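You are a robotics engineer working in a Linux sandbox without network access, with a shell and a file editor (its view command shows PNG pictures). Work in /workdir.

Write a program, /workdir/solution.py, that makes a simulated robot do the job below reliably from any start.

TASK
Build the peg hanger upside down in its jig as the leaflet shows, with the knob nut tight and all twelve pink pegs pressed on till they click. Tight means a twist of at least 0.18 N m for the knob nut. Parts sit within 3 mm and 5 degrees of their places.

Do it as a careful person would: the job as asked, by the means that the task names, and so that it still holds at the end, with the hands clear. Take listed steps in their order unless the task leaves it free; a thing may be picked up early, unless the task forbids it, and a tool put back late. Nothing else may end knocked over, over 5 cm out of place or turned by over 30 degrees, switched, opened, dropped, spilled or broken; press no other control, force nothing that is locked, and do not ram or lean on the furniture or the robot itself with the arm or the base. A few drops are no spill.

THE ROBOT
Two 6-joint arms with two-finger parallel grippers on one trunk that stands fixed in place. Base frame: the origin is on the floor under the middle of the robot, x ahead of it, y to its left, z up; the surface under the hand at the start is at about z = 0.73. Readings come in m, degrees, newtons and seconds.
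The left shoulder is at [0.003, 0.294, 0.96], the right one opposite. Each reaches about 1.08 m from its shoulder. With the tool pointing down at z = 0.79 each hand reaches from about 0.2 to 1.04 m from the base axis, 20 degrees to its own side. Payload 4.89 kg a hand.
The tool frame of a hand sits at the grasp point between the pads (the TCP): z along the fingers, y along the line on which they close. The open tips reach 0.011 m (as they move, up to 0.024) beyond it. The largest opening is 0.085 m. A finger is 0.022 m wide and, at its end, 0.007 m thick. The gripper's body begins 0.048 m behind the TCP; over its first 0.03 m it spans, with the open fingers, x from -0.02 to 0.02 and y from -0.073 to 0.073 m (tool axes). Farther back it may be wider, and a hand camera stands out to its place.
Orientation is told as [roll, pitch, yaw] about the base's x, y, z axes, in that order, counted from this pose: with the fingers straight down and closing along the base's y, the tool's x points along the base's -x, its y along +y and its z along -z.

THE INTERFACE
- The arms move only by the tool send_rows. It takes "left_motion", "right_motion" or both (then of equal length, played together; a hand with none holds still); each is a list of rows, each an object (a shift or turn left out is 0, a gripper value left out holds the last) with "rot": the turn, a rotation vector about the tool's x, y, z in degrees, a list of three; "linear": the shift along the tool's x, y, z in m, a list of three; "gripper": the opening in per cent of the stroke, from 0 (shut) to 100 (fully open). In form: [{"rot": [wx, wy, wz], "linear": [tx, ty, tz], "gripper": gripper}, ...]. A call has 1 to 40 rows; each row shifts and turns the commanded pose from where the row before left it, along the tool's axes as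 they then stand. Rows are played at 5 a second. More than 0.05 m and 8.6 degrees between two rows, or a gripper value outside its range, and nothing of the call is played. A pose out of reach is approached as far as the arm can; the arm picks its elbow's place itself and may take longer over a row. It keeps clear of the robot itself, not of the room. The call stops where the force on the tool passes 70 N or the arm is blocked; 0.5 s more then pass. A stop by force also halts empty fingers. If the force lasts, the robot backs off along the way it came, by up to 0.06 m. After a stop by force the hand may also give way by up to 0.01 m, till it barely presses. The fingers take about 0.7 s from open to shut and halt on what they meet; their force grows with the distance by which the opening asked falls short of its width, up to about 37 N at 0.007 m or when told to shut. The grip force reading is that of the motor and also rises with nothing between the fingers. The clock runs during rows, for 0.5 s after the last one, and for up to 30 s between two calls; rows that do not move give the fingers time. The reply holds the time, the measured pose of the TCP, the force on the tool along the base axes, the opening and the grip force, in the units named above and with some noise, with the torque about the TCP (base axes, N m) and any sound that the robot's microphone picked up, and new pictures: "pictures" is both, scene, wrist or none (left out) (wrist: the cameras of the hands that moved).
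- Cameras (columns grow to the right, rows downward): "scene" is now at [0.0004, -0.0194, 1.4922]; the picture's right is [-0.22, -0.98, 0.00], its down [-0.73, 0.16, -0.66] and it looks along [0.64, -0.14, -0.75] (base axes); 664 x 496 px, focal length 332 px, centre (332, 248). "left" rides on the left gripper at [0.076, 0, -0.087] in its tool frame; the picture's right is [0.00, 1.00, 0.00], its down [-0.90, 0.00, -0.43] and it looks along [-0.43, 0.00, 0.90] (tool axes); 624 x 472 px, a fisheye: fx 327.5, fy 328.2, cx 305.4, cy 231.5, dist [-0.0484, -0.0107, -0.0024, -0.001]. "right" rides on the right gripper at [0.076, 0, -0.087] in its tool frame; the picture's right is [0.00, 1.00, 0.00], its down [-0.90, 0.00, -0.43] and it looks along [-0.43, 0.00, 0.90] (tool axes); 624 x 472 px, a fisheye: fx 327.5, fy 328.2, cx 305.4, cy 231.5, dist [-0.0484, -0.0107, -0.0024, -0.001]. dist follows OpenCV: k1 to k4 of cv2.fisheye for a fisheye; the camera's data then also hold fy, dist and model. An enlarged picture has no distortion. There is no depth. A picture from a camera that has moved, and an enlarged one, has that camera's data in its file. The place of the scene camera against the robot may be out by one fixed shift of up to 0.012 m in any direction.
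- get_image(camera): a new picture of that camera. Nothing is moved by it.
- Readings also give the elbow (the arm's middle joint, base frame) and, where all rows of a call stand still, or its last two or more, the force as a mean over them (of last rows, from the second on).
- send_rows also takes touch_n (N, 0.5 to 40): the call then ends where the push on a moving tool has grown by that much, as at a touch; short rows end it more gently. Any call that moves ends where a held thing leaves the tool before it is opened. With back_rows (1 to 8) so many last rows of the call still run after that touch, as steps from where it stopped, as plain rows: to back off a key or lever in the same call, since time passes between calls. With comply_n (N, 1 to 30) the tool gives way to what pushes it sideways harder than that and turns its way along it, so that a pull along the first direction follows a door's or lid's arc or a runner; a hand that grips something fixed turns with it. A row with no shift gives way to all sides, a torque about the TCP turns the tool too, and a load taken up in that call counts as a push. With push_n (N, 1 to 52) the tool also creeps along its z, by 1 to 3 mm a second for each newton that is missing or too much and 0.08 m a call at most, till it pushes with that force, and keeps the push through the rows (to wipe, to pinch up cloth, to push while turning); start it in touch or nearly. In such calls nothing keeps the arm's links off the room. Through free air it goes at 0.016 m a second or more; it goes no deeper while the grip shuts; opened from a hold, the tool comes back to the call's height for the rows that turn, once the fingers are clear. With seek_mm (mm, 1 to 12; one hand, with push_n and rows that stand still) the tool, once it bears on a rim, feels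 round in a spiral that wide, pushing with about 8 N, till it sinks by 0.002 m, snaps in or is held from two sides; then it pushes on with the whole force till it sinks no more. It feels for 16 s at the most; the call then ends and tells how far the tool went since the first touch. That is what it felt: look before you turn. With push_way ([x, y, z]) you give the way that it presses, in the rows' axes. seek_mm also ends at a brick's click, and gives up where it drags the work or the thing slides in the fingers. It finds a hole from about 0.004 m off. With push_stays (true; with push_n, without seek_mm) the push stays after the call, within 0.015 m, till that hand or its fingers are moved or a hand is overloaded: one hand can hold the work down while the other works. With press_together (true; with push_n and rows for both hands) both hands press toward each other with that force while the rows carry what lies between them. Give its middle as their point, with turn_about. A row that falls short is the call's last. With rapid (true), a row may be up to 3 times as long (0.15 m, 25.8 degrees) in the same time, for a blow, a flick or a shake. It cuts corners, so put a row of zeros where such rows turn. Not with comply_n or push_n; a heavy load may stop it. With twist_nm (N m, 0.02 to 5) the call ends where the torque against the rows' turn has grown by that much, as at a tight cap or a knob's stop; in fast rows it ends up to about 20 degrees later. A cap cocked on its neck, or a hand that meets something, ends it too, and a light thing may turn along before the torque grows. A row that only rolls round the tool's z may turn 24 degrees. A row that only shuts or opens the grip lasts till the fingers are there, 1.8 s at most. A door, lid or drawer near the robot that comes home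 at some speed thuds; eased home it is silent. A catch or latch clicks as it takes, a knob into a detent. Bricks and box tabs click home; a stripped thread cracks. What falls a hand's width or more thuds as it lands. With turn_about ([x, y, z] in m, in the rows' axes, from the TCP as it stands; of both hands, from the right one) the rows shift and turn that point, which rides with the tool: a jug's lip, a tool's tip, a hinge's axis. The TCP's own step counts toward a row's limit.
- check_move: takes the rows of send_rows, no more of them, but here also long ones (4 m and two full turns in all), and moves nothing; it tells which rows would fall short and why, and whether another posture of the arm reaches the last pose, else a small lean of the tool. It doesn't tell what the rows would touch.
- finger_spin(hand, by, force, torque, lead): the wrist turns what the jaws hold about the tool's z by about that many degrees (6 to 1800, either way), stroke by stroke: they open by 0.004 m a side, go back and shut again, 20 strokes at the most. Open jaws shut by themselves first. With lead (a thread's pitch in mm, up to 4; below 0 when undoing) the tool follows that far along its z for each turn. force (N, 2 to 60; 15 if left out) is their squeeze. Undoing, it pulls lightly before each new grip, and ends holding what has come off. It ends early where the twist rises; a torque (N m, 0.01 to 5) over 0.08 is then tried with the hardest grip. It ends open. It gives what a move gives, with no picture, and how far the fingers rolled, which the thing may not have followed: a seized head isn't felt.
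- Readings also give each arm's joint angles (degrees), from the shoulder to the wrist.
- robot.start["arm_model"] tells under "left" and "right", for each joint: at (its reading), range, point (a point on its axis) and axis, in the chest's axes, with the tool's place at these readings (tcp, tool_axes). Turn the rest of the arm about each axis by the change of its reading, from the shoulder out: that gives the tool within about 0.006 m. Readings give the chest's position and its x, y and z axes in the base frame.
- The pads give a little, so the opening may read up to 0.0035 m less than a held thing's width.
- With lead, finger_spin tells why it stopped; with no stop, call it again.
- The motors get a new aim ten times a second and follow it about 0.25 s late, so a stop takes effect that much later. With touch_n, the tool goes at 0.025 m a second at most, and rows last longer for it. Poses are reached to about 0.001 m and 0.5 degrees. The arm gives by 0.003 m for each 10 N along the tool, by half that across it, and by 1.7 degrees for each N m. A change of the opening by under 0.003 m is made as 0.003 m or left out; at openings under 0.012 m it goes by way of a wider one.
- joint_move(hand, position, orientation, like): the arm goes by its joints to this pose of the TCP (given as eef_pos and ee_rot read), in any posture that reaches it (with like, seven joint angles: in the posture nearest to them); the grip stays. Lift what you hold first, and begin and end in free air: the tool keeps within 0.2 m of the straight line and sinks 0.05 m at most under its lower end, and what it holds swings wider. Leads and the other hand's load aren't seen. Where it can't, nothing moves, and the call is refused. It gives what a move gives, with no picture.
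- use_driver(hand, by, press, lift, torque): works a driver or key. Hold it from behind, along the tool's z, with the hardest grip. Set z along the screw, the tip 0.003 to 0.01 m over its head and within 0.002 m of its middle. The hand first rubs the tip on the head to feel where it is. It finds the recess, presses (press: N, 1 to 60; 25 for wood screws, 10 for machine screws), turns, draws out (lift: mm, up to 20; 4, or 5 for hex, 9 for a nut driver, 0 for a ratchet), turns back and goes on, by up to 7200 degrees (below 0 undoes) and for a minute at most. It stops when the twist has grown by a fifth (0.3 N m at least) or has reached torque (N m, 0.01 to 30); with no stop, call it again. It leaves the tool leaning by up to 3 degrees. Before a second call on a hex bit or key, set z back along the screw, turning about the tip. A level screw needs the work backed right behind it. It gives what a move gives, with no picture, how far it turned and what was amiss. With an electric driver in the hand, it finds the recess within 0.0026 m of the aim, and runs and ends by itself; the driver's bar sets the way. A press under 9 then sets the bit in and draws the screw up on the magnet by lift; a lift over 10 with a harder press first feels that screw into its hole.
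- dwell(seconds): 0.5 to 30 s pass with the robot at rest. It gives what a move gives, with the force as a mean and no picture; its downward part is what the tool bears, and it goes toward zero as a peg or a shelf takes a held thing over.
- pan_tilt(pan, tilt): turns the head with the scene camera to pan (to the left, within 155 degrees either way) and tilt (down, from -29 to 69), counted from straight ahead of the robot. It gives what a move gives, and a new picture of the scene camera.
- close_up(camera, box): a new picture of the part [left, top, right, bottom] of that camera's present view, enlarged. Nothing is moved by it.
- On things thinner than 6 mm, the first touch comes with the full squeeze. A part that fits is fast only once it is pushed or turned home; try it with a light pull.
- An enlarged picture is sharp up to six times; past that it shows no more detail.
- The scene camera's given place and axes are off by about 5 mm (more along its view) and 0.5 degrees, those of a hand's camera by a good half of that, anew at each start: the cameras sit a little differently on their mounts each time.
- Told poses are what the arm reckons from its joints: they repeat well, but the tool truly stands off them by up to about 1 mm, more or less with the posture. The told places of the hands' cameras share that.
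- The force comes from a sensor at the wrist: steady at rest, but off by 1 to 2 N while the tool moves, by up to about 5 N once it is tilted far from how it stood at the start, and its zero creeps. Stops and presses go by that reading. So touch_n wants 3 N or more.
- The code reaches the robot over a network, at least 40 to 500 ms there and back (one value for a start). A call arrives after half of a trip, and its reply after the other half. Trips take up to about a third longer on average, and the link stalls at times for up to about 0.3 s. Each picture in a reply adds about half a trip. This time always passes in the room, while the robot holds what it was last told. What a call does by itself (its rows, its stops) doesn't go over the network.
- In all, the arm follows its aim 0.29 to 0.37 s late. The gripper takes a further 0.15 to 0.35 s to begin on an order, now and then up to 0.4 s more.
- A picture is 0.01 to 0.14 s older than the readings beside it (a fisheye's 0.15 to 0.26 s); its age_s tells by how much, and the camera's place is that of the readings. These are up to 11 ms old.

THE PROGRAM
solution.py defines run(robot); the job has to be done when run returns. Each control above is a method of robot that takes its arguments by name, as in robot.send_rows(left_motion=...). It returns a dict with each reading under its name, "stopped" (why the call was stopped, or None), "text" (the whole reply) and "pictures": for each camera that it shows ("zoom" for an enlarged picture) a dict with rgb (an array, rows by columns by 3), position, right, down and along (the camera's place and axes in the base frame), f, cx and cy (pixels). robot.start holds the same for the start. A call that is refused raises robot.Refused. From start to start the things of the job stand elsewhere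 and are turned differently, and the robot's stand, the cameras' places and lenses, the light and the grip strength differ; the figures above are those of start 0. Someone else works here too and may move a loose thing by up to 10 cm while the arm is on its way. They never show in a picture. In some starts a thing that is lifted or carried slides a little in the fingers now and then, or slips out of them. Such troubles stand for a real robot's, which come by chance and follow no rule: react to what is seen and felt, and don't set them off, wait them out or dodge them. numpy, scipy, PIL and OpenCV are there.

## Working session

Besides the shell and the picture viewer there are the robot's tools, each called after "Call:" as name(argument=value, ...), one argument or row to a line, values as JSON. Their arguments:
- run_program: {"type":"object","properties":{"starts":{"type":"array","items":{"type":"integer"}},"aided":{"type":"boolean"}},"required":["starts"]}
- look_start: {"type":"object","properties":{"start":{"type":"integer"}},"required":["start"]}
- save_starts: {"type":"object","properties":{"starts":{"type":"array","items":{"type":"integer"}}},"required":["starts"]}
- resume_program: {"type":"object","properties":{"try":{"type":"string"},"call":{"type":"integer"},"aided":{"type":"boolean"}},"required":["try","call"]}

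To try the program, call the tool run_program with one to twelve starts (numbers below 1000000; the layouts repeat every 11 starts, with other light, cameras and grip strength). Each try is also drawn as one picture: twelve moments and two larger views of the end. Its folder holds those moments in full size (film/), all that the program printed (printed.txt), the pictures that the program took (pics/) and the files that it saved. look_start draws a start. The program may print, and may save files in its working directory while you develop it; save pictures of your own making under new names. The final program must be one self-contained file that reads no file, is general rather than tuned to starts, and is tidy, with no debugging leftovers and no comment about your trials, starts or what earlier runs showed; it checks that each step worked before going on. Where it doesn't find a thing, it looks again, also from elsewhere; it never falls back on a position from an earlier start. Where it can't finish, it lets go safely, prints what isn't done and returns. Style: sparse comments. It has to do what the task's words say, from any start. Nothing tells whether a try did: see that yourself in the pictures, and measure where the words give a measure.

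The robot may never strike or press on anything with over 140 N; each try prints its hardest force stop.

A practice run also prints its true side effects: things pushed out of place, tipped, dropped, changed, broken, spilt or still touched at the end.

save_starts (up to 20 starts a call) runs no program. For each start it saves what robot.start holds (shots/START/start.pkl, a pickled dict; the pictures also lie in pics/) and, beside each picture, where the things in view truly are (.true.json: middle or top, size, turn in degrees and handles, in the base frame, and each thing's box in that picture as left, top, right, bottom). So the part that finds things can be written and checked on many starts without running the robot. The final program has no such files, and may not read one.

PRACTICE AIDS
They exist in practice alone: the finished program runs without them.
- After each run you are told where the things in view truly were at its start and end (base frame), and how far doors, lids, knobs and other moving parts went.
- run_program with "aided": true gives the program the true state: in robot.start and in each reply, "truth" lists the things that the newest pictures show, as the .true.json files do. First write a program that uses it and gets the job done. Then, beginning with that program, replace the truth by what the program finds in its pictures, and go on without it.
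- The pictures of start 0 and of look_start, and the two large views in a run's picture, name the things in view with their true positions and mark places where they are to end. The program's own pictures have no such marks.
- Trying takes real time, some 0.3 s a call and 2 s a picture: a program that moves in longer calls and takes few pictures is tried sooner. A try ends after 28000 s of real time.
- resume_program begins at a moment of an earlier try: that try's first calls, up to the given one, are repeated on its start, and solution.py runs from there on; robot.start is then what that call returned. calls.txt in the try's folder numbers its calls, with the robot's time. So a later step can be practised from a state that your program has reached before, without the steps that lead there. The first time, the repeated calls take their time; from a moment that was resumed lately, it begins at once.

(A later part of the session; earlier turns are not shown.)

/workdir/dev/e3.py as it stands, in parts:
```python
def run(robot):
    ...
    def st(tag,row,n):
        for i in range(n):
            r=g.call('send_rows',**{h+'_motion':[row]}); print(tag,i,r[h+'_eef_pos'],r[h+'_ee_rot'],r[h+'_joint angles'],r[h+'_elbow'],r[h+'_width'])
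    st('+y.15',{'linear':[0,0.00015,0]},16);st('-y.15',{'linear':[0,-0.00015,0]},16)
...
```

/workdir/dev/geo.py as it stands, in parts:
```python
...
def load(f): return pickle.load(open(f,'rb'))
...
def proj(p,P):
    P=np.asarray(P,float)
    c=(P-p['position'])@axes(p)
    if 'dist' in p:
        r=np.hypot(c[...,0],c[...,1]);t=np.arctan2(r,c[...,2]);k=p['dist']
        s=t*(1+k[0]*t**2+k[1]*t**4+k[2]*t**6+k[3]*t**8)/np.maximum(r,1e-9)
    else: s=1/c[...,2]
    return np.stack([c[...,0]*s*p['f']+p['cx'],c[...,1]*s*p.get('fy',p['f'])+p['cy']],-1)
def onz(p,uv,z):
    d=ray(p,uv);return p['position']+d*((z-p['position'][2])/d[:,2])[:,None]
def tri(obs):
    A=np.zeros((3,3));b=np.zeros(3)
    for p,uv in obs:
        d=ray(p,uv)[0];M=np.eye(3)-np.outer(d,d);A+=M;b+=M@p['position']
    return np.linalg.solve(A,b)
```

View /workdir/v/a.png

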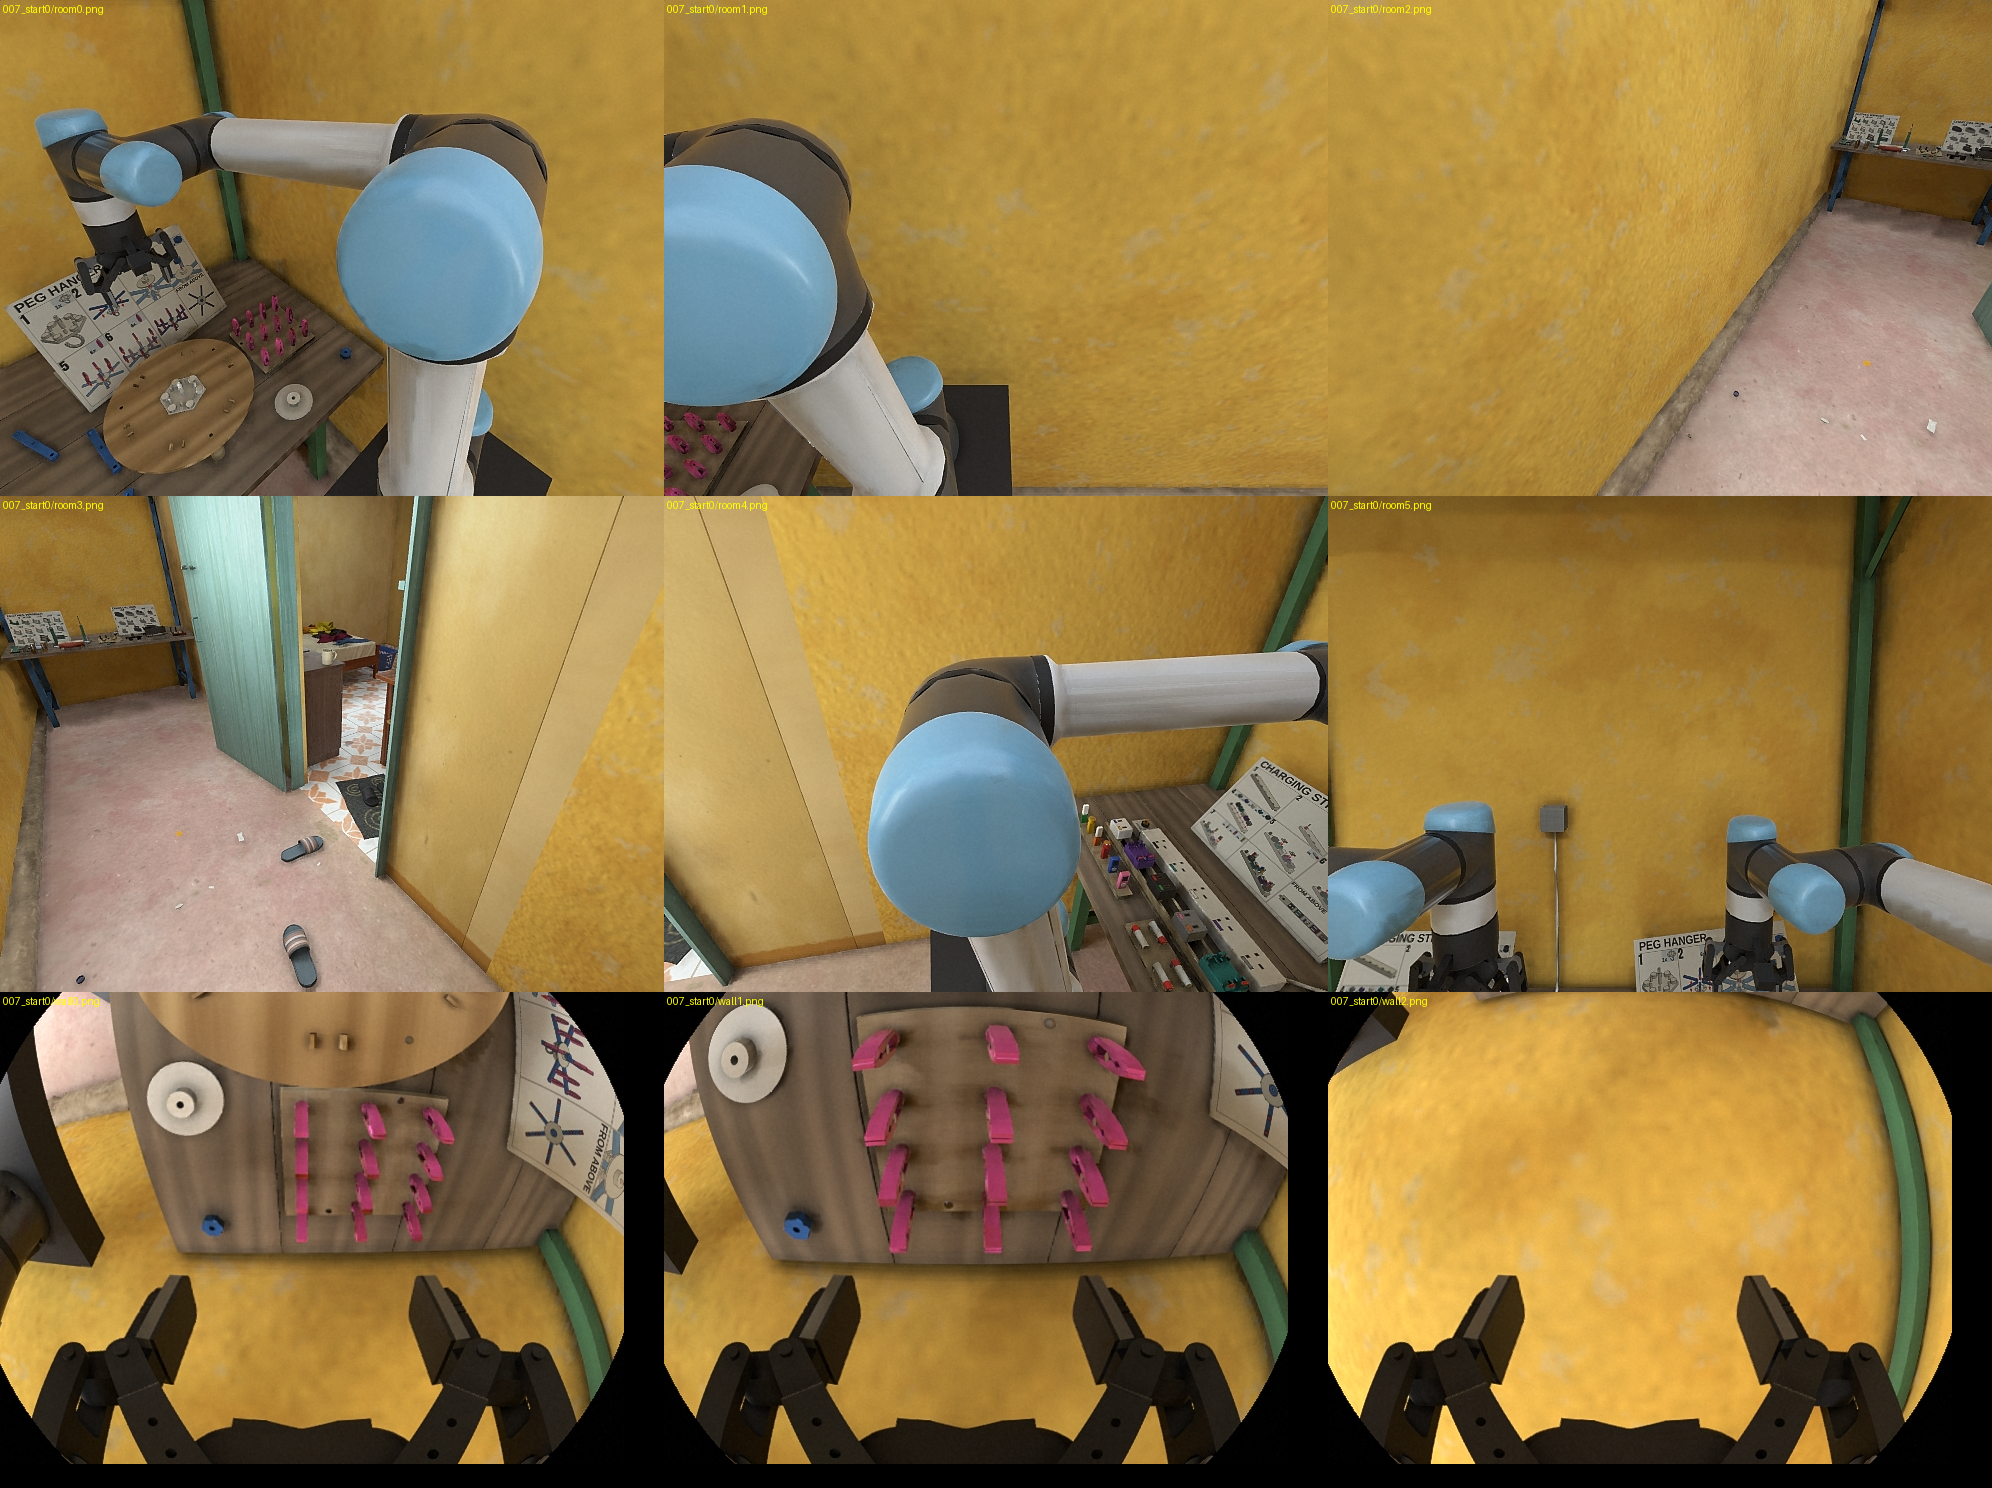

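View /workdir/runs/006_start0/film.png

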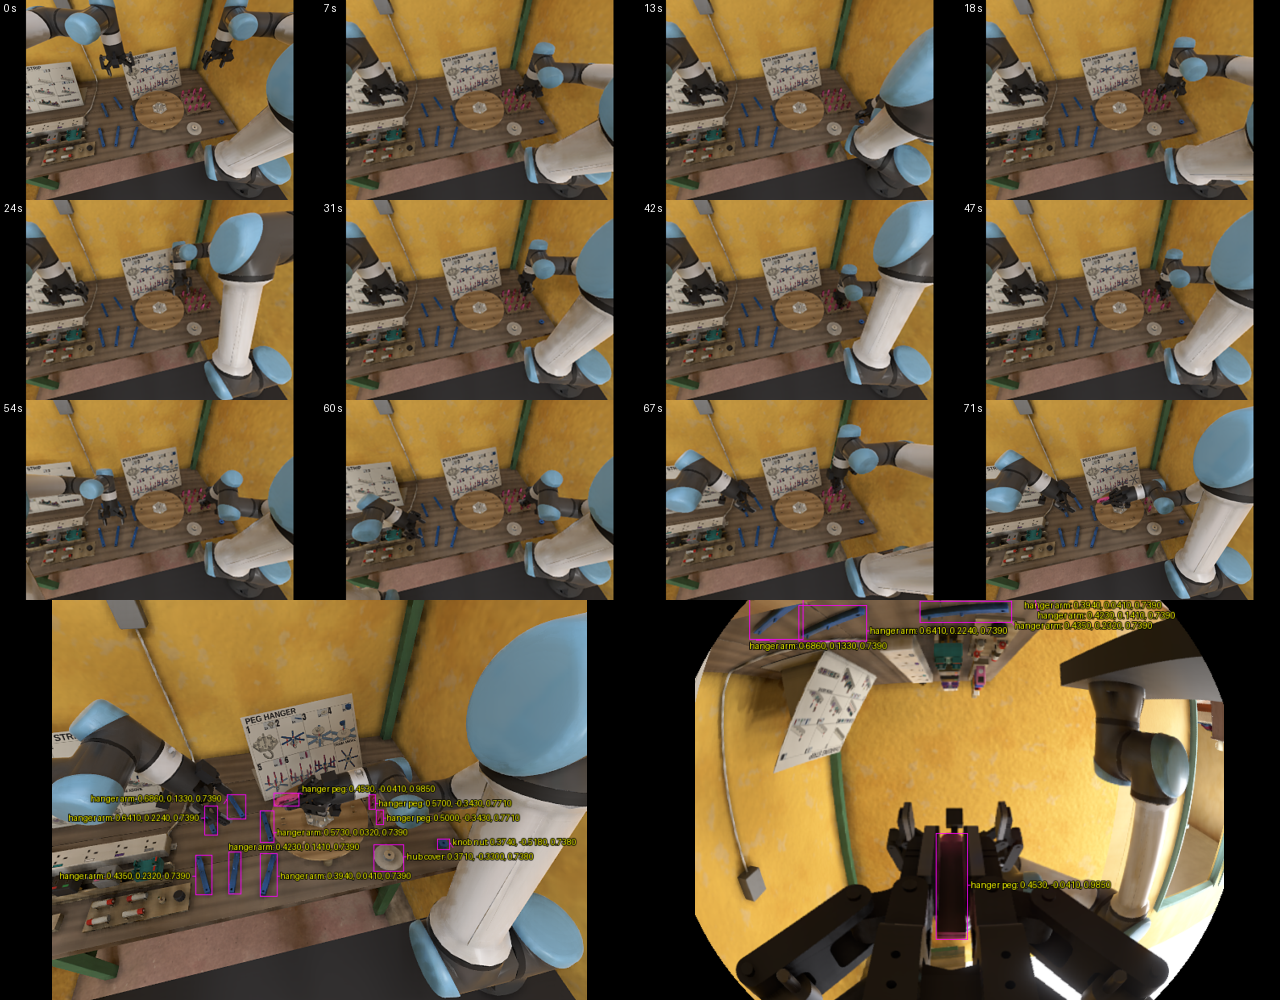

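```bash
cd /workdir/dev; cat > kin.py <<'EOF'
from geo import *
from scipy.spatial.transform import Rotation as Rot
from scipy.optimize import least_squares
np.set_printoptions(precision=4,suppress=True,linewidth=200)
R0=np.diag([-1.,1.,-1.])
def ori(yaw=0,pitch=0,roll=0):
    return Rot.from_euler('xyz',[roll,pitch,yaw],degrees=True).as_matrix()@R0
AM=load('/workdir/shots/0/start.pkl')['arm_model']
J=[0,1,3,4,5,6]
def fk(h,q,AM=AM):
    m=AM[h];R=np.eye(3);t=np.array([0,0,.96]);pts=[];ax=[]
    for j,a in zip(J,q):
        p=np.array(m['point'][j]);w=np.array(m['axis'][j])
        pts.append(R@p+t);ax.append(R@w)
        Q=Rot.from_rotvec(w*(a-m['at'][j]),degrees=True).as_matrix()
        t=t+R@(p-Q@p);R=R@Q
    return R@m['tcp']+t,R@np.array(m['tool_axes']).T,np.array(pts),np.array(ax)
def ik(h,p,R):
    def f(q):
        a,B,_,_=fk(h,q);return np.r_[a-p,Rot.from_matrix(B.T@R).as_rotvec()*.2]
    s=least_squares(f,np.array(AM[h]['at'])[J]);return s.x,np.linalg.norm(s.fun)
if __name__=='__main__':
    for h in AM: print(h,*fk(h,[0,0,90,90,90,0]),sep='\n')
    for p,R in [([0.4207,-0.4515,0.8782],ori(.4,14.6,.2)),([.374,-.518,.76],ori()),([.34,-.497,.76],ori()),([.442,-.495,.76],ori()),([.64,-.481,.78],ori()),([.64,-.435,.78],ori()),([.5,-.481,.78],ori()),([.5,-.435,.78],ori()),([0.4958,-0.438,1.0531],ori()),([0.5318,-0.4097,0.8885],ori(0,25.7)),([0.4512,-0.3997,0.886],ori(0,-34.4)),([0.3589,-0.4918,0.8302],ori(0,-12.9)),([.328,-.412,.787],ori()),([.339,-.472,.76],ori())]:
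        q,e=ik('right',np.array(p),R);_,_,P,A=fk('right',q);print(p,q.round(1),'w1',P[3],'w2',P[4],'w3',P[5])
    R='../runs/007_start0/'
    a=load(R+'wall0.pkl');print('table',onz(a,[(181,260),(300,260),(535,254),(120,120)],.73))
    a=load(R+'wall1.pkl');print('table',onz(a,[(778-664,268),(300,271),(535,265)],.73),onz(a,[(858-664,22),(1127-664,34),(890-664,219),(1100-664,217)],.74))
    a=load(R+'room1.pkl');print('skirt',onz(a,[(170,486),(400,487),(600,488)],0.02))
    a=load(R+'room2.pkl');print('skirt',onz(a,[(272,490),(490,205)],0.02))
    a=load(R+'room0.pkl');b=load('../runs/003_start0/leaf_r.pkl')
    f=lambda u,v:(623-u,471-(v-624))
    print('leaf',tri([(a,(8,308)),(b,f(123,747))]),tri([(a,(89,411)),(b,f(168,995))]),tri([(a,(226,301)),(b,f(479,941))]))
EOF
python3 kin.py
```

```text
left
[0.552 0.286 1.143]
[[-1.      0.0001 -0.    ]
 [ 0.      1.      0.    ]
 [ 0.      0.     -1.    ]]
[[0.06   0.42   0.96  ]
 [0.06   0.282  0.96  ]
 [0.06   0.413  1.385 ]
 [0.4521 0.413  1.385 ]
 [0.4521 0.286  1.385 ]
 [0.552  0.286  1.285 ]]
[[ 0.      0.     -1.    ]
 [ 0.      1.      0.    ]
 [ 0.      1.      0.    ]
 [-0.     -1.      0.    ]
 [ 1.     -0.     -0.0001]
 [ 0.     -0.      1.    ]]
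right
[ 0.552  -0.286   1.1429]
[[-1.      0.      0.    ]
 [ 0.0001  1.     -0.0001]
 [-0.     -0.0001 -1.    ]]
[[ 0.06   -0.42    0.96  ]
 [ 0.06   -0.282   0.96  ]
 [ 0.06   -0.413   1.385 ]
 [ 0.452  -0.413   1.385 ]
 [ 0.4519 -0.286   1.385 ]
 [ 0.552  -0.286   1.285 ]]
[[ 0.      0.      1.    ]
 [-0.0001  1.      0.    ]
 [-0.0001  1.      0.    ]
 [ 0.0001 -1.     -0.    ]
 [-1.     -0.     -0.    ]
 [ 0.     -0.0001 -1.    ]]
[0.4207, -0.4515, 0.8782] [-22.8   0.2 129.3 115.9  95.5 -22.5] w1 [ 0.3429 -0.5313  1.1359] w2 [ 0.392  -0.4142  1.1359] w3 [ 0.4565 -0.4518  1.0157]
[0.374, -0.518, 0.76] [-41.4  11.4 151.3 162.8  90.  -41.4] w1 [ 0.215  -0.5472  1.0021] w2 [ 0.2989 -0.4519  1.0021] w3 [ 0.374  -0.518   0.9021]
[0.34, -0.497, 0.76] [-42.9   7.8 157.4 165.2  90.  -42.9] w1 [ 0.1803 -0.5221  1.0021] w2 [ 0.2666 -0.429   1.0021] w3 [ 0.34   -0.497   0.9021]
[0.442, -0.495, 0.76] [-31.2  16.7 141.9 158.6  90.  -31.3] w1 [ 0.2907 -0.5517  1.0021] w2 [ 0.3564 -0.4431  1.0021] w3 [ 0.442  -0.495   0.9021]
[0.64, -0.481, 0.78] [-19.3  30.9 109.6 140.5  90.  -19.3] w1 [ 0.5037 -0.5679  1.0221] w2 [ 0.5455 -0.448   1.0221] w3 [ 0.64   -0.481   0.9221]
[0.64, -0.435, 0.78] [-14.8  30.6 110.1 140.8  90.  -14.8] w1 [ 0.5108 -0.5322  1.0221] w2 [ 0.5433 -0.4094  1.0221] w3 [ 0.64   -0.435   0.9221]
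[0.5, -0.481, 0.78] [-25.5  18.1 132.7 150.7  90.  -25.5] w1 [ 0.3552 -0.5527  1.0221] w2 [ 0.4096 -0.438   1.0221] w3 [ 0.5    -0.481   0.9221]
[0.5, -0.435, 0.78] [-19.7  17.7 133.3 151.   90.  -19.7] w1 [ 0.3631 -0.5209  1.0221] w2 [ 0.4058 -0.4013  1.0221] w3 [ 0.5    -0.435   0.9221]
[0.4958, -0.438, 1.0531] [-20.3  -9.2 111.6 102.4  90.  -20.3] w1 [ 0.358  -0.5225  1.2952] w2 [ 0.4019 -0.4034  1.2952] w3 [ 0.4958 -0.438   1.1952]
[0.5318, -0.4097, 0.8885] [-12.4  19.3 103.4  97.5  95.3 -11.2] w1 [ 0.5211 -0.5143  1.1492] w2 [ 0.5483 -0.3902  1.1492] w3 [ 0.5934 -0.4097  1.0166]
[0.4512, -0.3997, 0.886] [-27.1  -6.4 159.2 184.1  75.1 -22.9] w1 [ 0.1806 -0.4739  1.0337] w2 [ 0.2384 -0.3608  1.0337] w3 [ 0.3709 -0.3997  1.0032]
[0.3589, -0.4918, 0.8302] [-48.  -14.8 159.5 153.4  80.4 -47.3] w1 [ 0.1443 -0.5033  1.0511] w2 [ 0.2387 -0.4183  1.051 ] w3 [ 0.3271 -0.4918  0.9687]
[0.328, -0.412, 0.787] [-28.3  -4.8 159.5 154.7  90.  -28.3] w1 [ 0.1798 -0.4765  1.0291] w2 [ 0.2399 -0.3646  1.0291] w3 [ 0.328  -0.412   0.9291]
[0.339, -0.472, 0.76] [-38.7   7.1 158.5 165.6  90.  -38.7] w1 [ 0.1816 -0.5085  1.0021] w2 [ 0.2609 -0.4094  1.0021] w3 [ 0.339  -0.472   0.9021]
table [[ 0.3003 -0.5891  0.73  ]
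 [ 0.4953 -0.5858  0.73  ]
 [ 0.9496 -0.587   0.73  ]
 [ 0.2802 -0.3344  0.73  ]]
table [[ 0.3052 -0.5892  0.73  ]
 [ 0.5464 -0.5852  0.73  ]
 [ 0.8775 -0.5913  0.73  ]] [[ 0.479  -0.3209  0.74  ]
 [ 0.6603 -0.3222  0.74  ]
 [ 0.4797 -0.4973  0.74  ]
 [ 0.6759 -0.4946  0.74  ]]
skirt [[ 0.5421 -0.6253  0.02  ]
 [-0.3486 -0.6224  0.02  ]
 [-1.1198 -0.6194  0.02  ]]
skirt [[-0.5793 -0.637   0.02  ]
 [-4.1687 -0.6108  0.02  ]]
leaf [0.8466 0.0635 0.9923] [0.6965 0.0345 0.7314] [ 0.736  -0.3598  0.7917]
```

```bash
cd /workdir/dev; cat > ortho.py <<'EOF'
from geo import *
def ortho(p,O,ex,ey,rx,ry,s=10):
    xs=np.arange(rx[0]*s,rx[1]*s+1)/s;ys=np.arange(ry[1]*s,ry[0]*s-1,-1)/s
    P=np.array(O)+xs[None,:,None]*np.array(ex)/1000+ys[:,None,None]*np.array(ey)/1000
    uv=proj(p,P).astype(np.float32)
    im=cv2.remap(p['rgb'],uv[...,0],uv[...,1],cv2.INTER_CUBIC)
    im=(255*(im/255.)**0.7).astype(np.uint8)
    for x in range(rx[0],rx[1]+1):
        for y in range(ry[0],ry[1]+1):
            u,v=int((x-rx[0])*s),int((ry[1]-y)*s)
            if x%5==0 and y%5==0: cv2.drawMarker(im,(u,v),(255,255,0),cv2.MARKER_CROSS,5,1)
            elif x%5==0 or y%5==0: im[v,u]=(0,255,0)
            if x%10==0 and y==ry[0]+1: cv2.putText(im,str(x),(u,v),0,.4,(255,255,255))
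            if y%10==0 and x==rx[0]: cv2.putText(im,str(y),(u,v),0,.4,(255,255,255))
    return im
def row(ims):
    h=max(i.shape[0] for i in ims);return np.hstack([np.pad(i,((0,h-i.shape[0]),(0,4),(0,0))) for i in ims])
def col(ims):
    h=max(i.shape[1] for i in ims);return np.vstack([np.pad(i,((0,4),(0,h-i.shape[1]),(0,0))) for i in ims])
EOF
cat > t.py <<'EOF'
from ortho import *
R='../runs/006_start0/';L=lambda n:load(R+n+'.pkl')
X,Y,Z=np.eye(3)
a=np.radians(-8);e=np.array([np.cos(a),np.sin(a),0]);n=np.cross(Z,e)
A=np.array([.4226,.141,.7303])
o=np.array([-.0008,.0003,-.0007])
r1=row([ortho(L('peg_front'),o+[.494,-.389,.74],-Y,Z,(-12,12),(-5,70),12),ortho(L('hub_front'),o+[.52,-.14,.81],-Y,Z,(-10,34),(-5,50),12),
 col([ortho(L('nut_a'),o+[.374,-.518,.746],-Y,X,(-20,20),(-20,20),11),ortho(L('nut_b'),o+[.374,-.518,.746],-Y,X,(-20,20),(-20,20),11)]),
 col([ortho(L('guide_a'),o+[.52,-.254,.81],-Y,X,(-15,15),(-20,20),11),ortho(L('cov_a'),o+[.371,-.33,.747],-Y,X,(-20,20),(-20,20),11)])])
r2=row([ortho(L('arm_a1'),A+.012*Z,e,n,(-70,-40),(-12,12),12),ortho(L('arm_a2'),A+.012*Z,e,n,(-5,70),(-12,12),12)])
r3=row([ortho(L('arm_b1'),A,e,Z,(-70,-40),(-8,22),12),ortho(L('arm_b2'),A,e,Z,(-5,70),(-8,22),12)])
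Image.fromarray(col([r1,r2,r3])).save('../v/a.png')
EOF
python3 t.py
```

```text
(no output)
```

View /workdir/v/a.png

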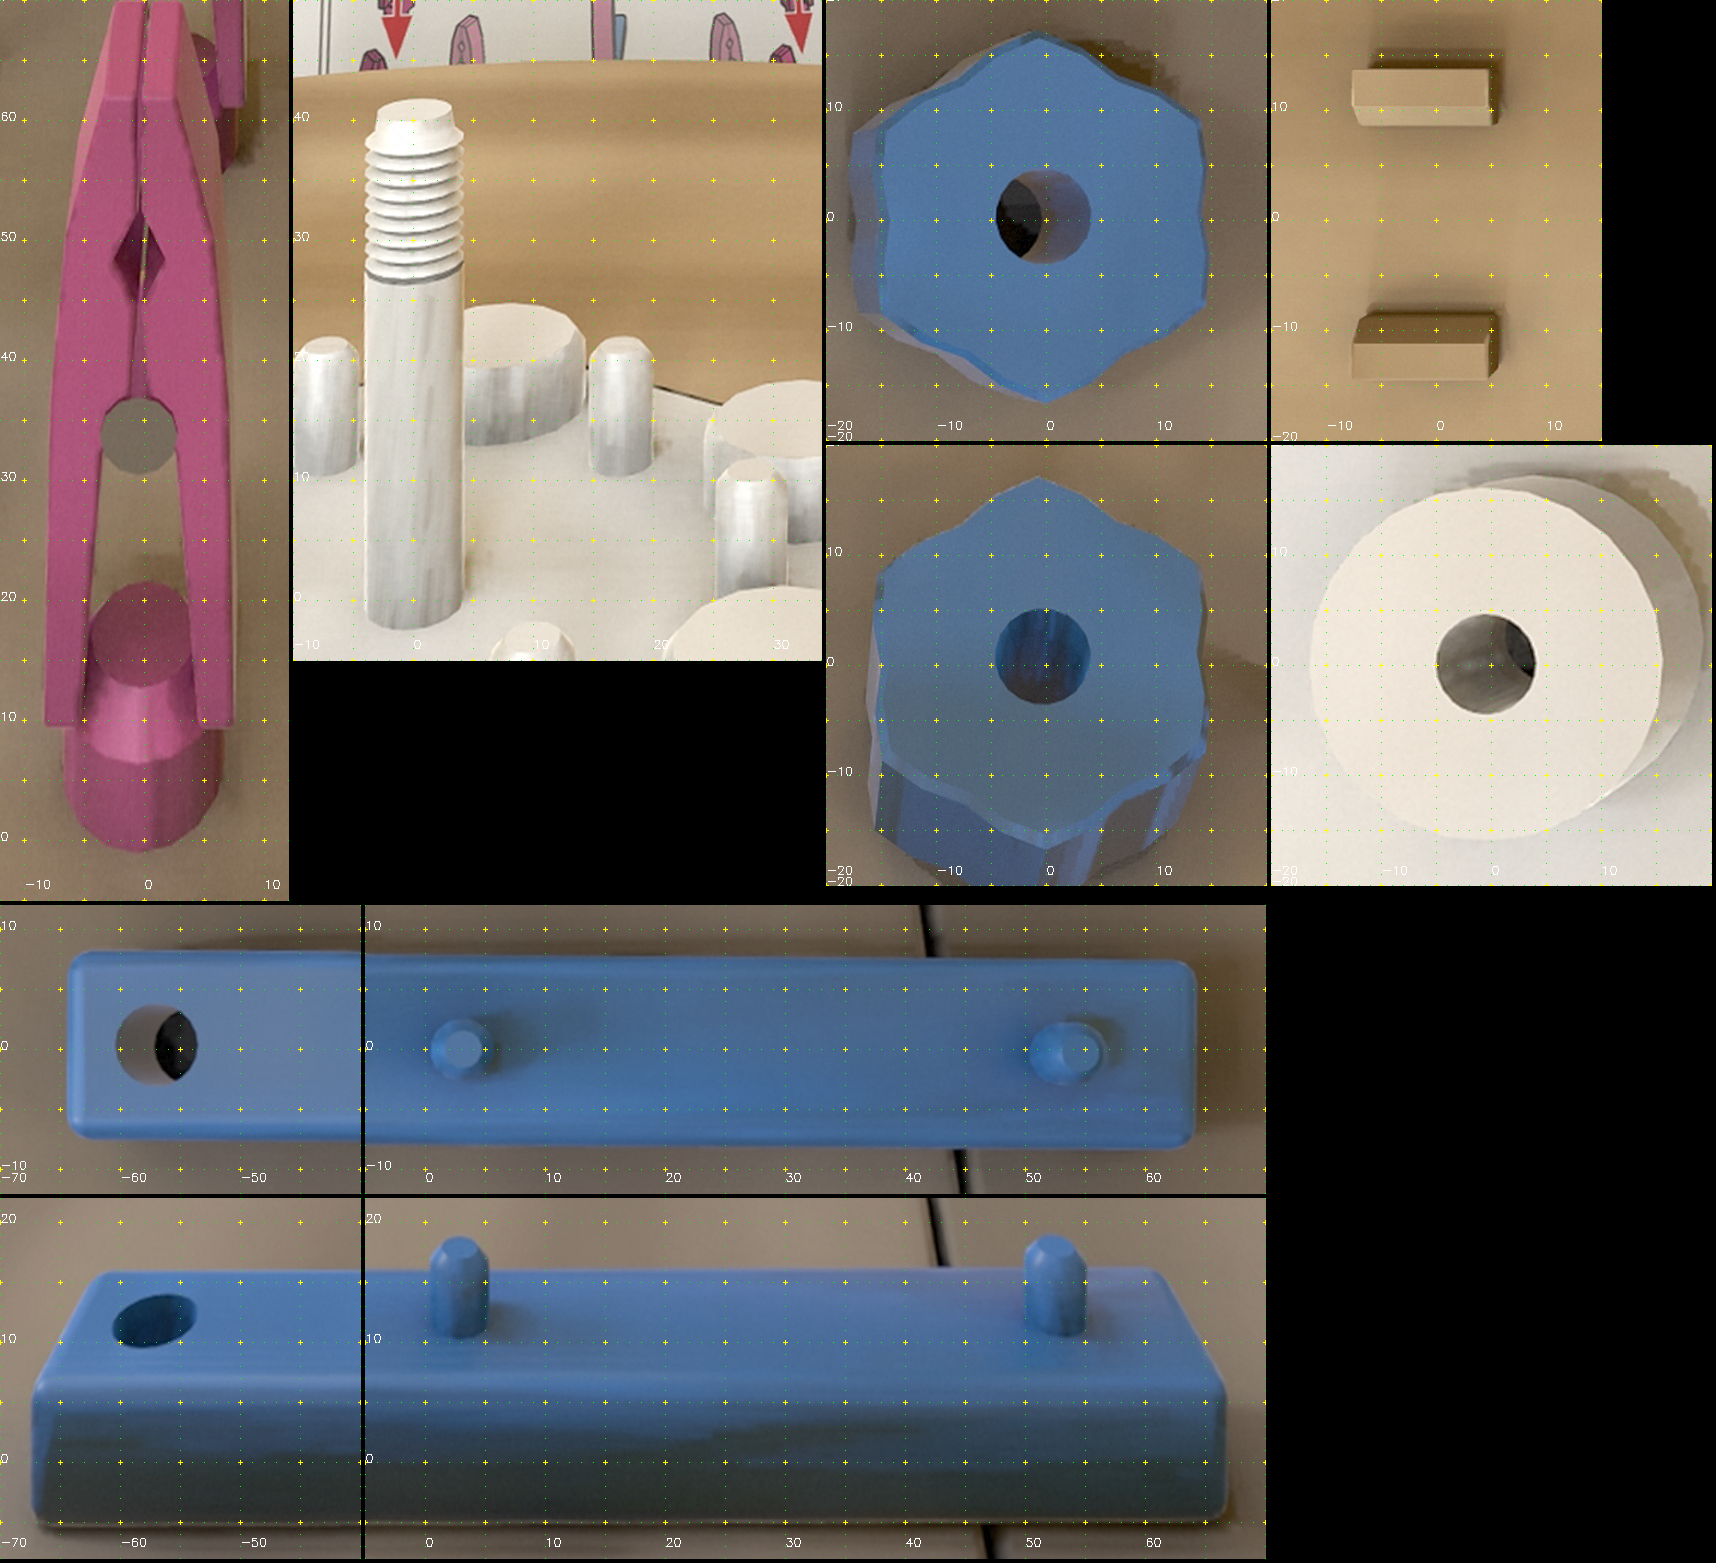

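```bash
cd /workdir; cat > dev/core.py <<'EOF'
import cv2
import numpy as np
from scipy import ndimage
from scipy.optimize import least_squares
from scipy.spatial.transform import Rotation

MM = 0.001
X, Y, Z = np.eye(3)
DOWN = np.diag([-1.0, 1.0, -1.0, 1.0])


def shift(x, y=None, z=None):
    T = np.eye(4)
    T[:3, 3] = x if y is None else (x, y, z)
    return T


def turn(axis, degrees=1.0):
    T = np.eye(4)
    T[:3, :3] = cv2.Rodrigues(np.radians(np.asarray(axis, float) * degrees))[0]
    return T


def inv(T):
    return np.linalg.inv(T)


def apply(T, points):
    return np.asarray(points, float) @ T[:3, :3].T + T[:3, 3]


def norm(v):
    return np.linalg.norm(v, axis=-1)


def unit(v):
    return v / np.maximum(norm(v), 1e-12)[..., None]


def rotvec(T):
    return Rotation.from_matrix(T[:3, :3]).as_rotvec(degrees=True)


def wrap(angle, period=360.0):
    return (angle + period / 2) % period - period / 2


def bearing(v):
    return np.degrees(np.arctan2(v[1], v[0]))


def angle_between(a, b):
    return np.degrees(np.arccos(np.clip(a @ b, -1, 1)))


def swing(a, b):
    """The rotation vector of the least turn from direction a to direction b."""
    return unit(np.cross(a, b)) * angle_between(a, b)


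def upright(place, yaw=0.0):
    return shift(place) @ turn(Z, yaw)


def tool_pose(place, yaw=0.0, lean=(0, 0, 0)):
    return shift(place) @ turn(lean) @ turn(Z, yaw) @ DOWN


def lean_and_yaw(T):
    lean = swing(-Z, T[:3, 2])
    return lean, bearing(-(turn(-lean) @ T)[:, 0])


class View:
    """A picture with the pose of its camera (x right, y down, z along)."""

    def __init__(self, picture, pose=None):
        self.rgb = picture['rgb']
        self.focal = np.array([picture['f'], picture.get('fy', picture['f'])])
        self.centre = np.array([picture['cx'], picture['cy']])
        self.dist = picture.get('dist')
        if pose is None:
            pose = shift(picture['position'])
            axes = np.array([picture['right'], picture['down'], picture['along']]).T
            pose[:3, :3] = Rotation.from_matrix(axes).as_matrix()
        self.pose = pose

    def bend(self, theta):
        return np.polyval([*self.dist[::-1], 1.0], theta ** 2)

    def project(self, points):
        c = (points - self.pose[:3, 3]) @ self.pose[:3, :3]
        if self.dist is None:
            scale = 1 / np.maximum(c[..., 2], 1e-3)
        else:
            r = np.maximum(norm(c[..., :2]), 1e-9)
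            theta = np.minimum(np.arctan2(r, c[..., 2]), 1.4)
            scale = theta * self.bend(theta) / r
        return c[..., :2] * scale[..., None] * self.focal + self.centre

    def rays(self, pixels):
        xy = (np.asarray(pixels, float) - self.centre) / self.focal
        if self.dist is not None:
            theta = r = np.maximum(norm(xy), 1e-9)
            for _ in range(10):
                theta = np.minimum(r / self.bend(theta), 1.4)
            xy = xy * (np.tan(theta) / r)[..., None]
        return unit(np.concatenate([xy, np.ones_like(xy[..., :1])], -1)) @ self.pose[:3, :3].T

    def on_level(self, pixels, z):
        rays, eye = self.rays(pixels), self.pose[:3, 3]
        return eye + rays * ((z - eye[2]) / rays[..., 2])[..., None]


CAMERA_MOUNT = shift(0.076, 0, -0.087) @ turn(Y, -25.5) @ turn(Z, 90)
UPPER_ARM, FOREARM, WRIST_OFFSET, WRIST_LINK, TOOL_LENGTH = 0.425, 0.392, 0.134, 0.1, 0.242


class Hand:
    def __init__(self, robot, name):
        self.robot, self.name = robot, name
        self.side = 1 if name == 'right' else -1
        self.base = np.array([0.06, -0.42 * self.side, 0.96])
        self.lens = dict(rgb=np.zeros((472, 624, 3), np.uint8), f=327.5, fy=328.2, cx=305.4, cy=231.5, dist=[-0.0484, -0.0107, -0.0024, -0.001])
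        self.mount = CAMERA_MOUNT
        self.reply = robot.start
        self.aim, self.samples = self.pose, 1

    def read(self, key):
        return np.array(self.reply[f'{self.name}_{key}'])

    @property
    def pose(self):
        T = shift(self.read('eef_pos'))
        T[:3, :3] = Rotation.from_euler('xyz', self.read('ee_rot'), degrees=True).as_matrix()
        return T @ DOWN

    def posture(self, T):
        z = T[:3, 2]
        wrist = T[:3, 3] - TOOL_LENGTH * z - self.base
        pan = np.arctan2(wrist[1], wrist[0]) - self.side * np.arcsin(min(1, WRIST_OFFSET / norm(wrist[:2])))
        across = np.array([-np.sin(pan), np.cos(pan), 0])
        link = unit(np.cross(z, across))
        end = wrist - WRIST_LINK * link - self.side * WRIST_OFFSET * across
        roll = np.degrees(np.arctan2(link @ T[:3, 1], -link @ T[:3, 0]))
        return dict(pan=np.degrees(pan), roll=roll, span=norm(end), forearm=end + self.base, fold=angle_between(z, across))

    def path(self, target, step=0.04, start=None):
        start = self.aim if start is None else start
        (lean0, yaw0), (lean1, yaw1) = lean_and_yaw(start), lean_and_yaw(target)
        a, b = self.posture(start), self.posture(target)
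        guess = (b['pan'] - a['pan']) - (b['roll'] - a['roll'])
        yaw = guess + wrap(yaw1 - yaw0 - guess)
        way = target[:3, 3] - start[:3, 3]
        count = max(1, int(np.ceil(max(norm(way) / step, (abs(yaw) + norm(lean1 - lean0)) / 8.3))))
        return [tool_pose(start[:3, 3] + s * way, yaw0 + s * yaw, lean0 + s * (lean1 - lean0))
                for s in np.arange(1, count + 1) / count]

    def rows(self, poses):
        steps = [inv(a) @ b for a, b in zip([self.aim] + poses, poses)]
        return [{'linear': s[:3, 3].tolist(), 'rot': rotvec(s).tolist()} for s in steps]

    def send(self, rows, **options):
        self.reply = self.robot.send_rows(**{self.name + '_motion': rows}, **options)
        return self.reply

    def follow(self, poses, opening=None, **options):
        for i in range(0, len(poses), 40):
            rows = self.rows(poses[i:i + 40])
            if opening is not None:
                rows[0]['gripper'] = 100 * opening / 0.085
            reply = self.send(rows, **options)
            if reply['stopped'] or 'out of reach' in reply['text'] or 'push_n' in options or 'comply_n' in options:
                self.aim, self.samples = self.pose, 1
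                return False
            self.aim = poses[i:i + 40][-1]
        if not options and norm(self.read('contact_force')) < 4:
            error = inv(self.aim) @ self.pose
            self.aim = self.aim @ shift(error[:3, 3] / self.samples) @ turn(rotvec(error) / self.samples)
            self.samples = min(self.samples + 1, 6)
        return True

    def move(self, *targets, step=0.04, settle=0, **options):
        poses = [self.aim]
        for target in targets:
            poses += self.path(target, step, poses[-1])
        return self.follow(poses[1:] + poses[-1:] * settle, **options)

    def grip(self, opening):
        self.send([{'gripper': 100 * opening / 0.085}])
        return float(self.read('width'))

    def look(self):
        return View(self.robot.get_image(camera=self.name)['pictures'][self.name], self.pose @ self.mount)

    def zoom(self, points, margin=6):
        pose = self.pose @ self.mount
        pixels = View(self.lens, pose).project(np.array(points))
        limit = np.array(self.lens['rgb'].shape[1::-1]) - 1
        low = np.clip(pixels.min(0) - margin, 0, limit - 20)
        high = np.clip(pixels.max(0) + margin, low + 20, limit)
        reply = self.robot.close_up(camera=self.name, box=[int(v) for v in (*low, *high)])
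        return View(reply['pictures']['zoom'], pose)
EOF
cat > dev/log.py <<'EOF'
import pickle
from PIL import Image
np.set_printoptions(precision=4,suppress=True,linewidth=200)
STD=('time','left_eef','left_ee_rot','left_contact','left_torque','left_width','left_gripper','left_joint','left_elbow','right_eef','right_ee_rot','right_contact','right_torque','right_width','right_gripper','right_joint','right_elbow','chest','head pan','left joints allow','right joints allow','left_mean','right_mean','stops so far')
class Logged:
    def __init__(s,robot): s.r=robot; s.start=robot.start; s.Refused=robot.Refused; s.n=0; s.truth=robot.start.get('truth')
    def __getattr__(s,name):
        def f(**k):
            r=getattr(s.r,name)(**k); s.n+=1
            if r.get('truth') and r.get('pictures'): s.truth=r['truth']
            if 'left_eef_pos' in r:
                h=k.get('hand','left' if 'left_motion' in k else 'right')
                print('#%d'%s.n,h[0],len(k.get(h+'_motion',[])) or name,{a:(np.round(b,2).tolist() if a=='push_way' else b) for a,b in k.items() if 'motion' not in a} or '','t',r['time'],r[h+'_eef_pos'],r[h+'_ee_rot'],'F',r.get(h+'_mean force',r[h+'_contact_force']),'T',r[h+'_torque'],'w',r[h+'_width'],r[h+'_gripper_force'],'STOP' if r['stopped'] else '',[l for l in r['text'].split('\n') if not l.startswith(STD)] or '')
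            return r
        return f
def keep(v,name):
    Image.fromarray(v.rgb).save(name+'.png'); pickle.dump(dict(f=v.focal[0],fy=v.focal[1],cx=v.centre[0],cy=v.centre[1],dist=v.dist,pose=v.pose),open(name+'.pkl','wb')); return v
def tr(robot,name,near=None,r=0.08):
    for t in robot.truth or []:
        if name in t['name'] and (near is None or np.linalg.norm(np.array(t['centre'])[:2]-near[:2])<r): print('    TRUE',t['name'],t['centre'],t['yaw'],t['tilt'],t['foot_top_z'],{a:b for a,b in t.items() if a not in ('name','centre','yaw','tilt','size','box','foot_top_z')} or '')
def ball(p,r): return np.array(p)+r*np.vstack([np.eye(3),-np.eye(3)])
def hands0(robot):
    L,R=Hand(robot,'left'),Hand(robot,'right')
    for h,t,w in((R,[0.033,0.383,1.045],[-0.269,0.33,-0.119]),(L,[3.709,-1.661,1.397],[0.062,0.299,-0.496])):
        h.mount=shift(np.array([76,0,-87])*MM+np.array(t)*MM)@turn(w)@turn(Y,-25.5)@turn(Z,90)
    return L,R
EOF
cat > dev/e6.py <<'EOF'
def run(robot):
    robot=Logged(robot);L,R=hands0(robot)
    H=np.array([.51955,-.13985,.8103]);o=np.array([-.0004,.0001,.0003])
    arms=[t for t in robot.truth if 'arm' in t['name']]
    up=lambda T,d:shift(0,0,d)@T
    for k,(t,a) in enumerate(zip(arms,(-90,-30,-150,30,150,90))):
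        G=tool_pose(np.r_[t['centre'][:2],.7565]+o,t['yaw'])
        L.move(up(G,.15),up(G,.05),opening=.036,settle=2); keep(L.zoom(ball(t['centre'],.07)),f'arm{k}_0')
        L.move(G,step=.015);L.grip(0)
        P=tool_pose(H+[.085*np.cos(np.radians(a)),.085*np.sin(np.radians(a)),.0265],a)
        L.move(up(G,.14),up(P,.06),up(P,.016),settle=2);print(L.posture(L.pose),L.read('joint angles'))
        keep(L.zoom(ball(apply(L.pose,[.04,0,.02]),.035)),f'arm{k}_1');tr(robot,'arm',P[:3,3],.02)
        L.move(up(P,-.003),step=.002,touch_n=4)
        L.send([{}]*3)
        L.grip(.03);L.move(up(P,.07),settle=2);keep(L.look(),f'arm{k}_2');tr(robot,'arm',P[:3,3],.02)
    L.move(tool_pose([.45,.2,1.0]))
    H=np.array([.51917,-.13975,.8093]);o=np.array([-.0008,.0004,-.0007])
    G=tool_pose(np.r_[.371,-.33,.7595]+o,0)
    R.move(tool_pose([.45,-.33,1.0]),up(G,.15),up(G,.05),opening=.05,settle=2);keep(R.zoom(ball([.371,-.33,.74],.05)),'cov_0')
    R.move(G,step=.015);R.grip(0)
    P=tool_pose(H+[0,0,.0415],0)
    R.move(up(G,.14),up(P,.05),up(P,.034),settle=2);keep(R.zoom(ball(apply(R.pose,[0,0,.02]),.05)),'cov_1');tr(robot,'cover')
    R.move(up(P,-.003),step=.002,touch_n=4);R.send([{}]*3)
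    R.grip(.05);R.move(up(P,.07),settle=2);keep(R.zoom(ball(H+[0,0,.02],.05)),'cov_2');tr(robot,'cover')
EOF
cat dev/core.py dev/log.py dev/e6.py > solution.py
cat > dev/t.py <<'EOF'
exec(open('/workdir/dev/core.py').read())
import pickle
class Rb: start=pickle.load(open('/workdir/shots/0/start.pkl','rb'))
np.set_printoptions(precision=3,suppress=True)
for n in('left','right'):
    h=Hand(Rb,n);print(h.posture(h.pose),h.read('joint angles'));print(h.posture(tool_pose([.52,-.14,.9],60)))
for p in ([.64,-.481,.78],[.5,-.481,.78],[.64,-.435,.78],[.5,-.435,.78],[.64,-.389,.78],[.374,-.518,.76],[.34,-.497,.76]):
    print(p,[(l,round(h.posture(tool_pose(p,90,[-l,0,0]))['forearm'][1]+.006,3),round(h.posture(tool_pose(p,90,[-l,0,0]))['span'],3)) for l in(0,10,15,20,25)].__repr__().replace('np.float64',''))
EOF
python3 dev/t.py
```

```text
{'pan': np.float64(-24.57024819017948), 'roll': np.float64(-24.57028119072573), 'span': np.float64(0.6288390426086065), 'forearm': array([0.523, 0.208, 1.329]), 'fold': np.float64(89.90905479324812)} [24.6 16.2  0.  79.5 95.7 90.1 24.6]
{'pan': np.float64(-39.94389987231705), 'roll': np.float64(-99.94389987231705), 'span': np.float64(0.6386907478587327), 'forearm': array([0.529, 0.027, 1.142]), 'fold': np.float64(90.0)}
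{'pan': np.float64(-18.17144430678649), 'roll': np.float64(-18.17142733214906), 'span': np.float64(0.49714301785718107), 'forearm': array([ 0.397, -0.531,  1.308]), 'fold': np.float64(89.93617335409836)} [-18.2  -4.1   0.  105.2 101.   90.  -18.1]
{'pan': np.float64(16.920300738123977), 'roll': np.float64(-43.079699261876016), 'span': np.float64(0.45918659087895775), 'forearm': array([ 0.463, -0.297,  1.142]), 'fold': np.float64(90.0)}
[0.64, -0.481, 0.78] [(0, (-0.568), (0.472)), (10, (-0.536), (0.468)), (15, (-0.52), (0.467)), (20, (-0.504), (0.467)), (25, (-0.489), (0.467))]
[0.5, -0.481, 0.78] [(0, (-0.553), (0.329)), (10, (-0.524), (0.324)), (15, (-0.51), (0.323)), (20, (-0.496), (0.322)), (25, (-0.482), (0.323))]
[0.64, -0.435, 0.78] [(0, (-0.533), (0.469)), (10, (-0.5), (0.468)), (15, (-0.484), (0.469)), (20, (-0.468), (0.47)), (25, (-0.452), (0.472))]
[0.5, -0.435, 0.78] [(0, (-0.522), (0.325)), (10, (-0.492), (0.325)), (15, (-0.478), (0.326)), (20, (-0.463), (0.327)), (25, (-0.449), (0.33))]
[0.64, -0.389, 0.78] [(0, (-0.497), (0.469)), (10, (-0.464), (0.472)), (15, (-0.447), (0.475)), (20, (-0.431), (0.478)), (25, (-0.415), (0.481))]
[0.374, -0.518, 0.76] [(0, (-0.546), (0.205)), (10, (-0.523), (0.192)), (15, (-0.512), (0.188)), (20, (-0.501), (0.186)), (25, (-0.491), (0.186))]
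[0.34, -0.497, 0.76] [(0, (-0.521), (0.163)), (10, (-0.5), (0.151)), (15, (-0.491), (0.149)), (20, (-0.482), (0.148)), (25, (-0.473), (0.149))]
```

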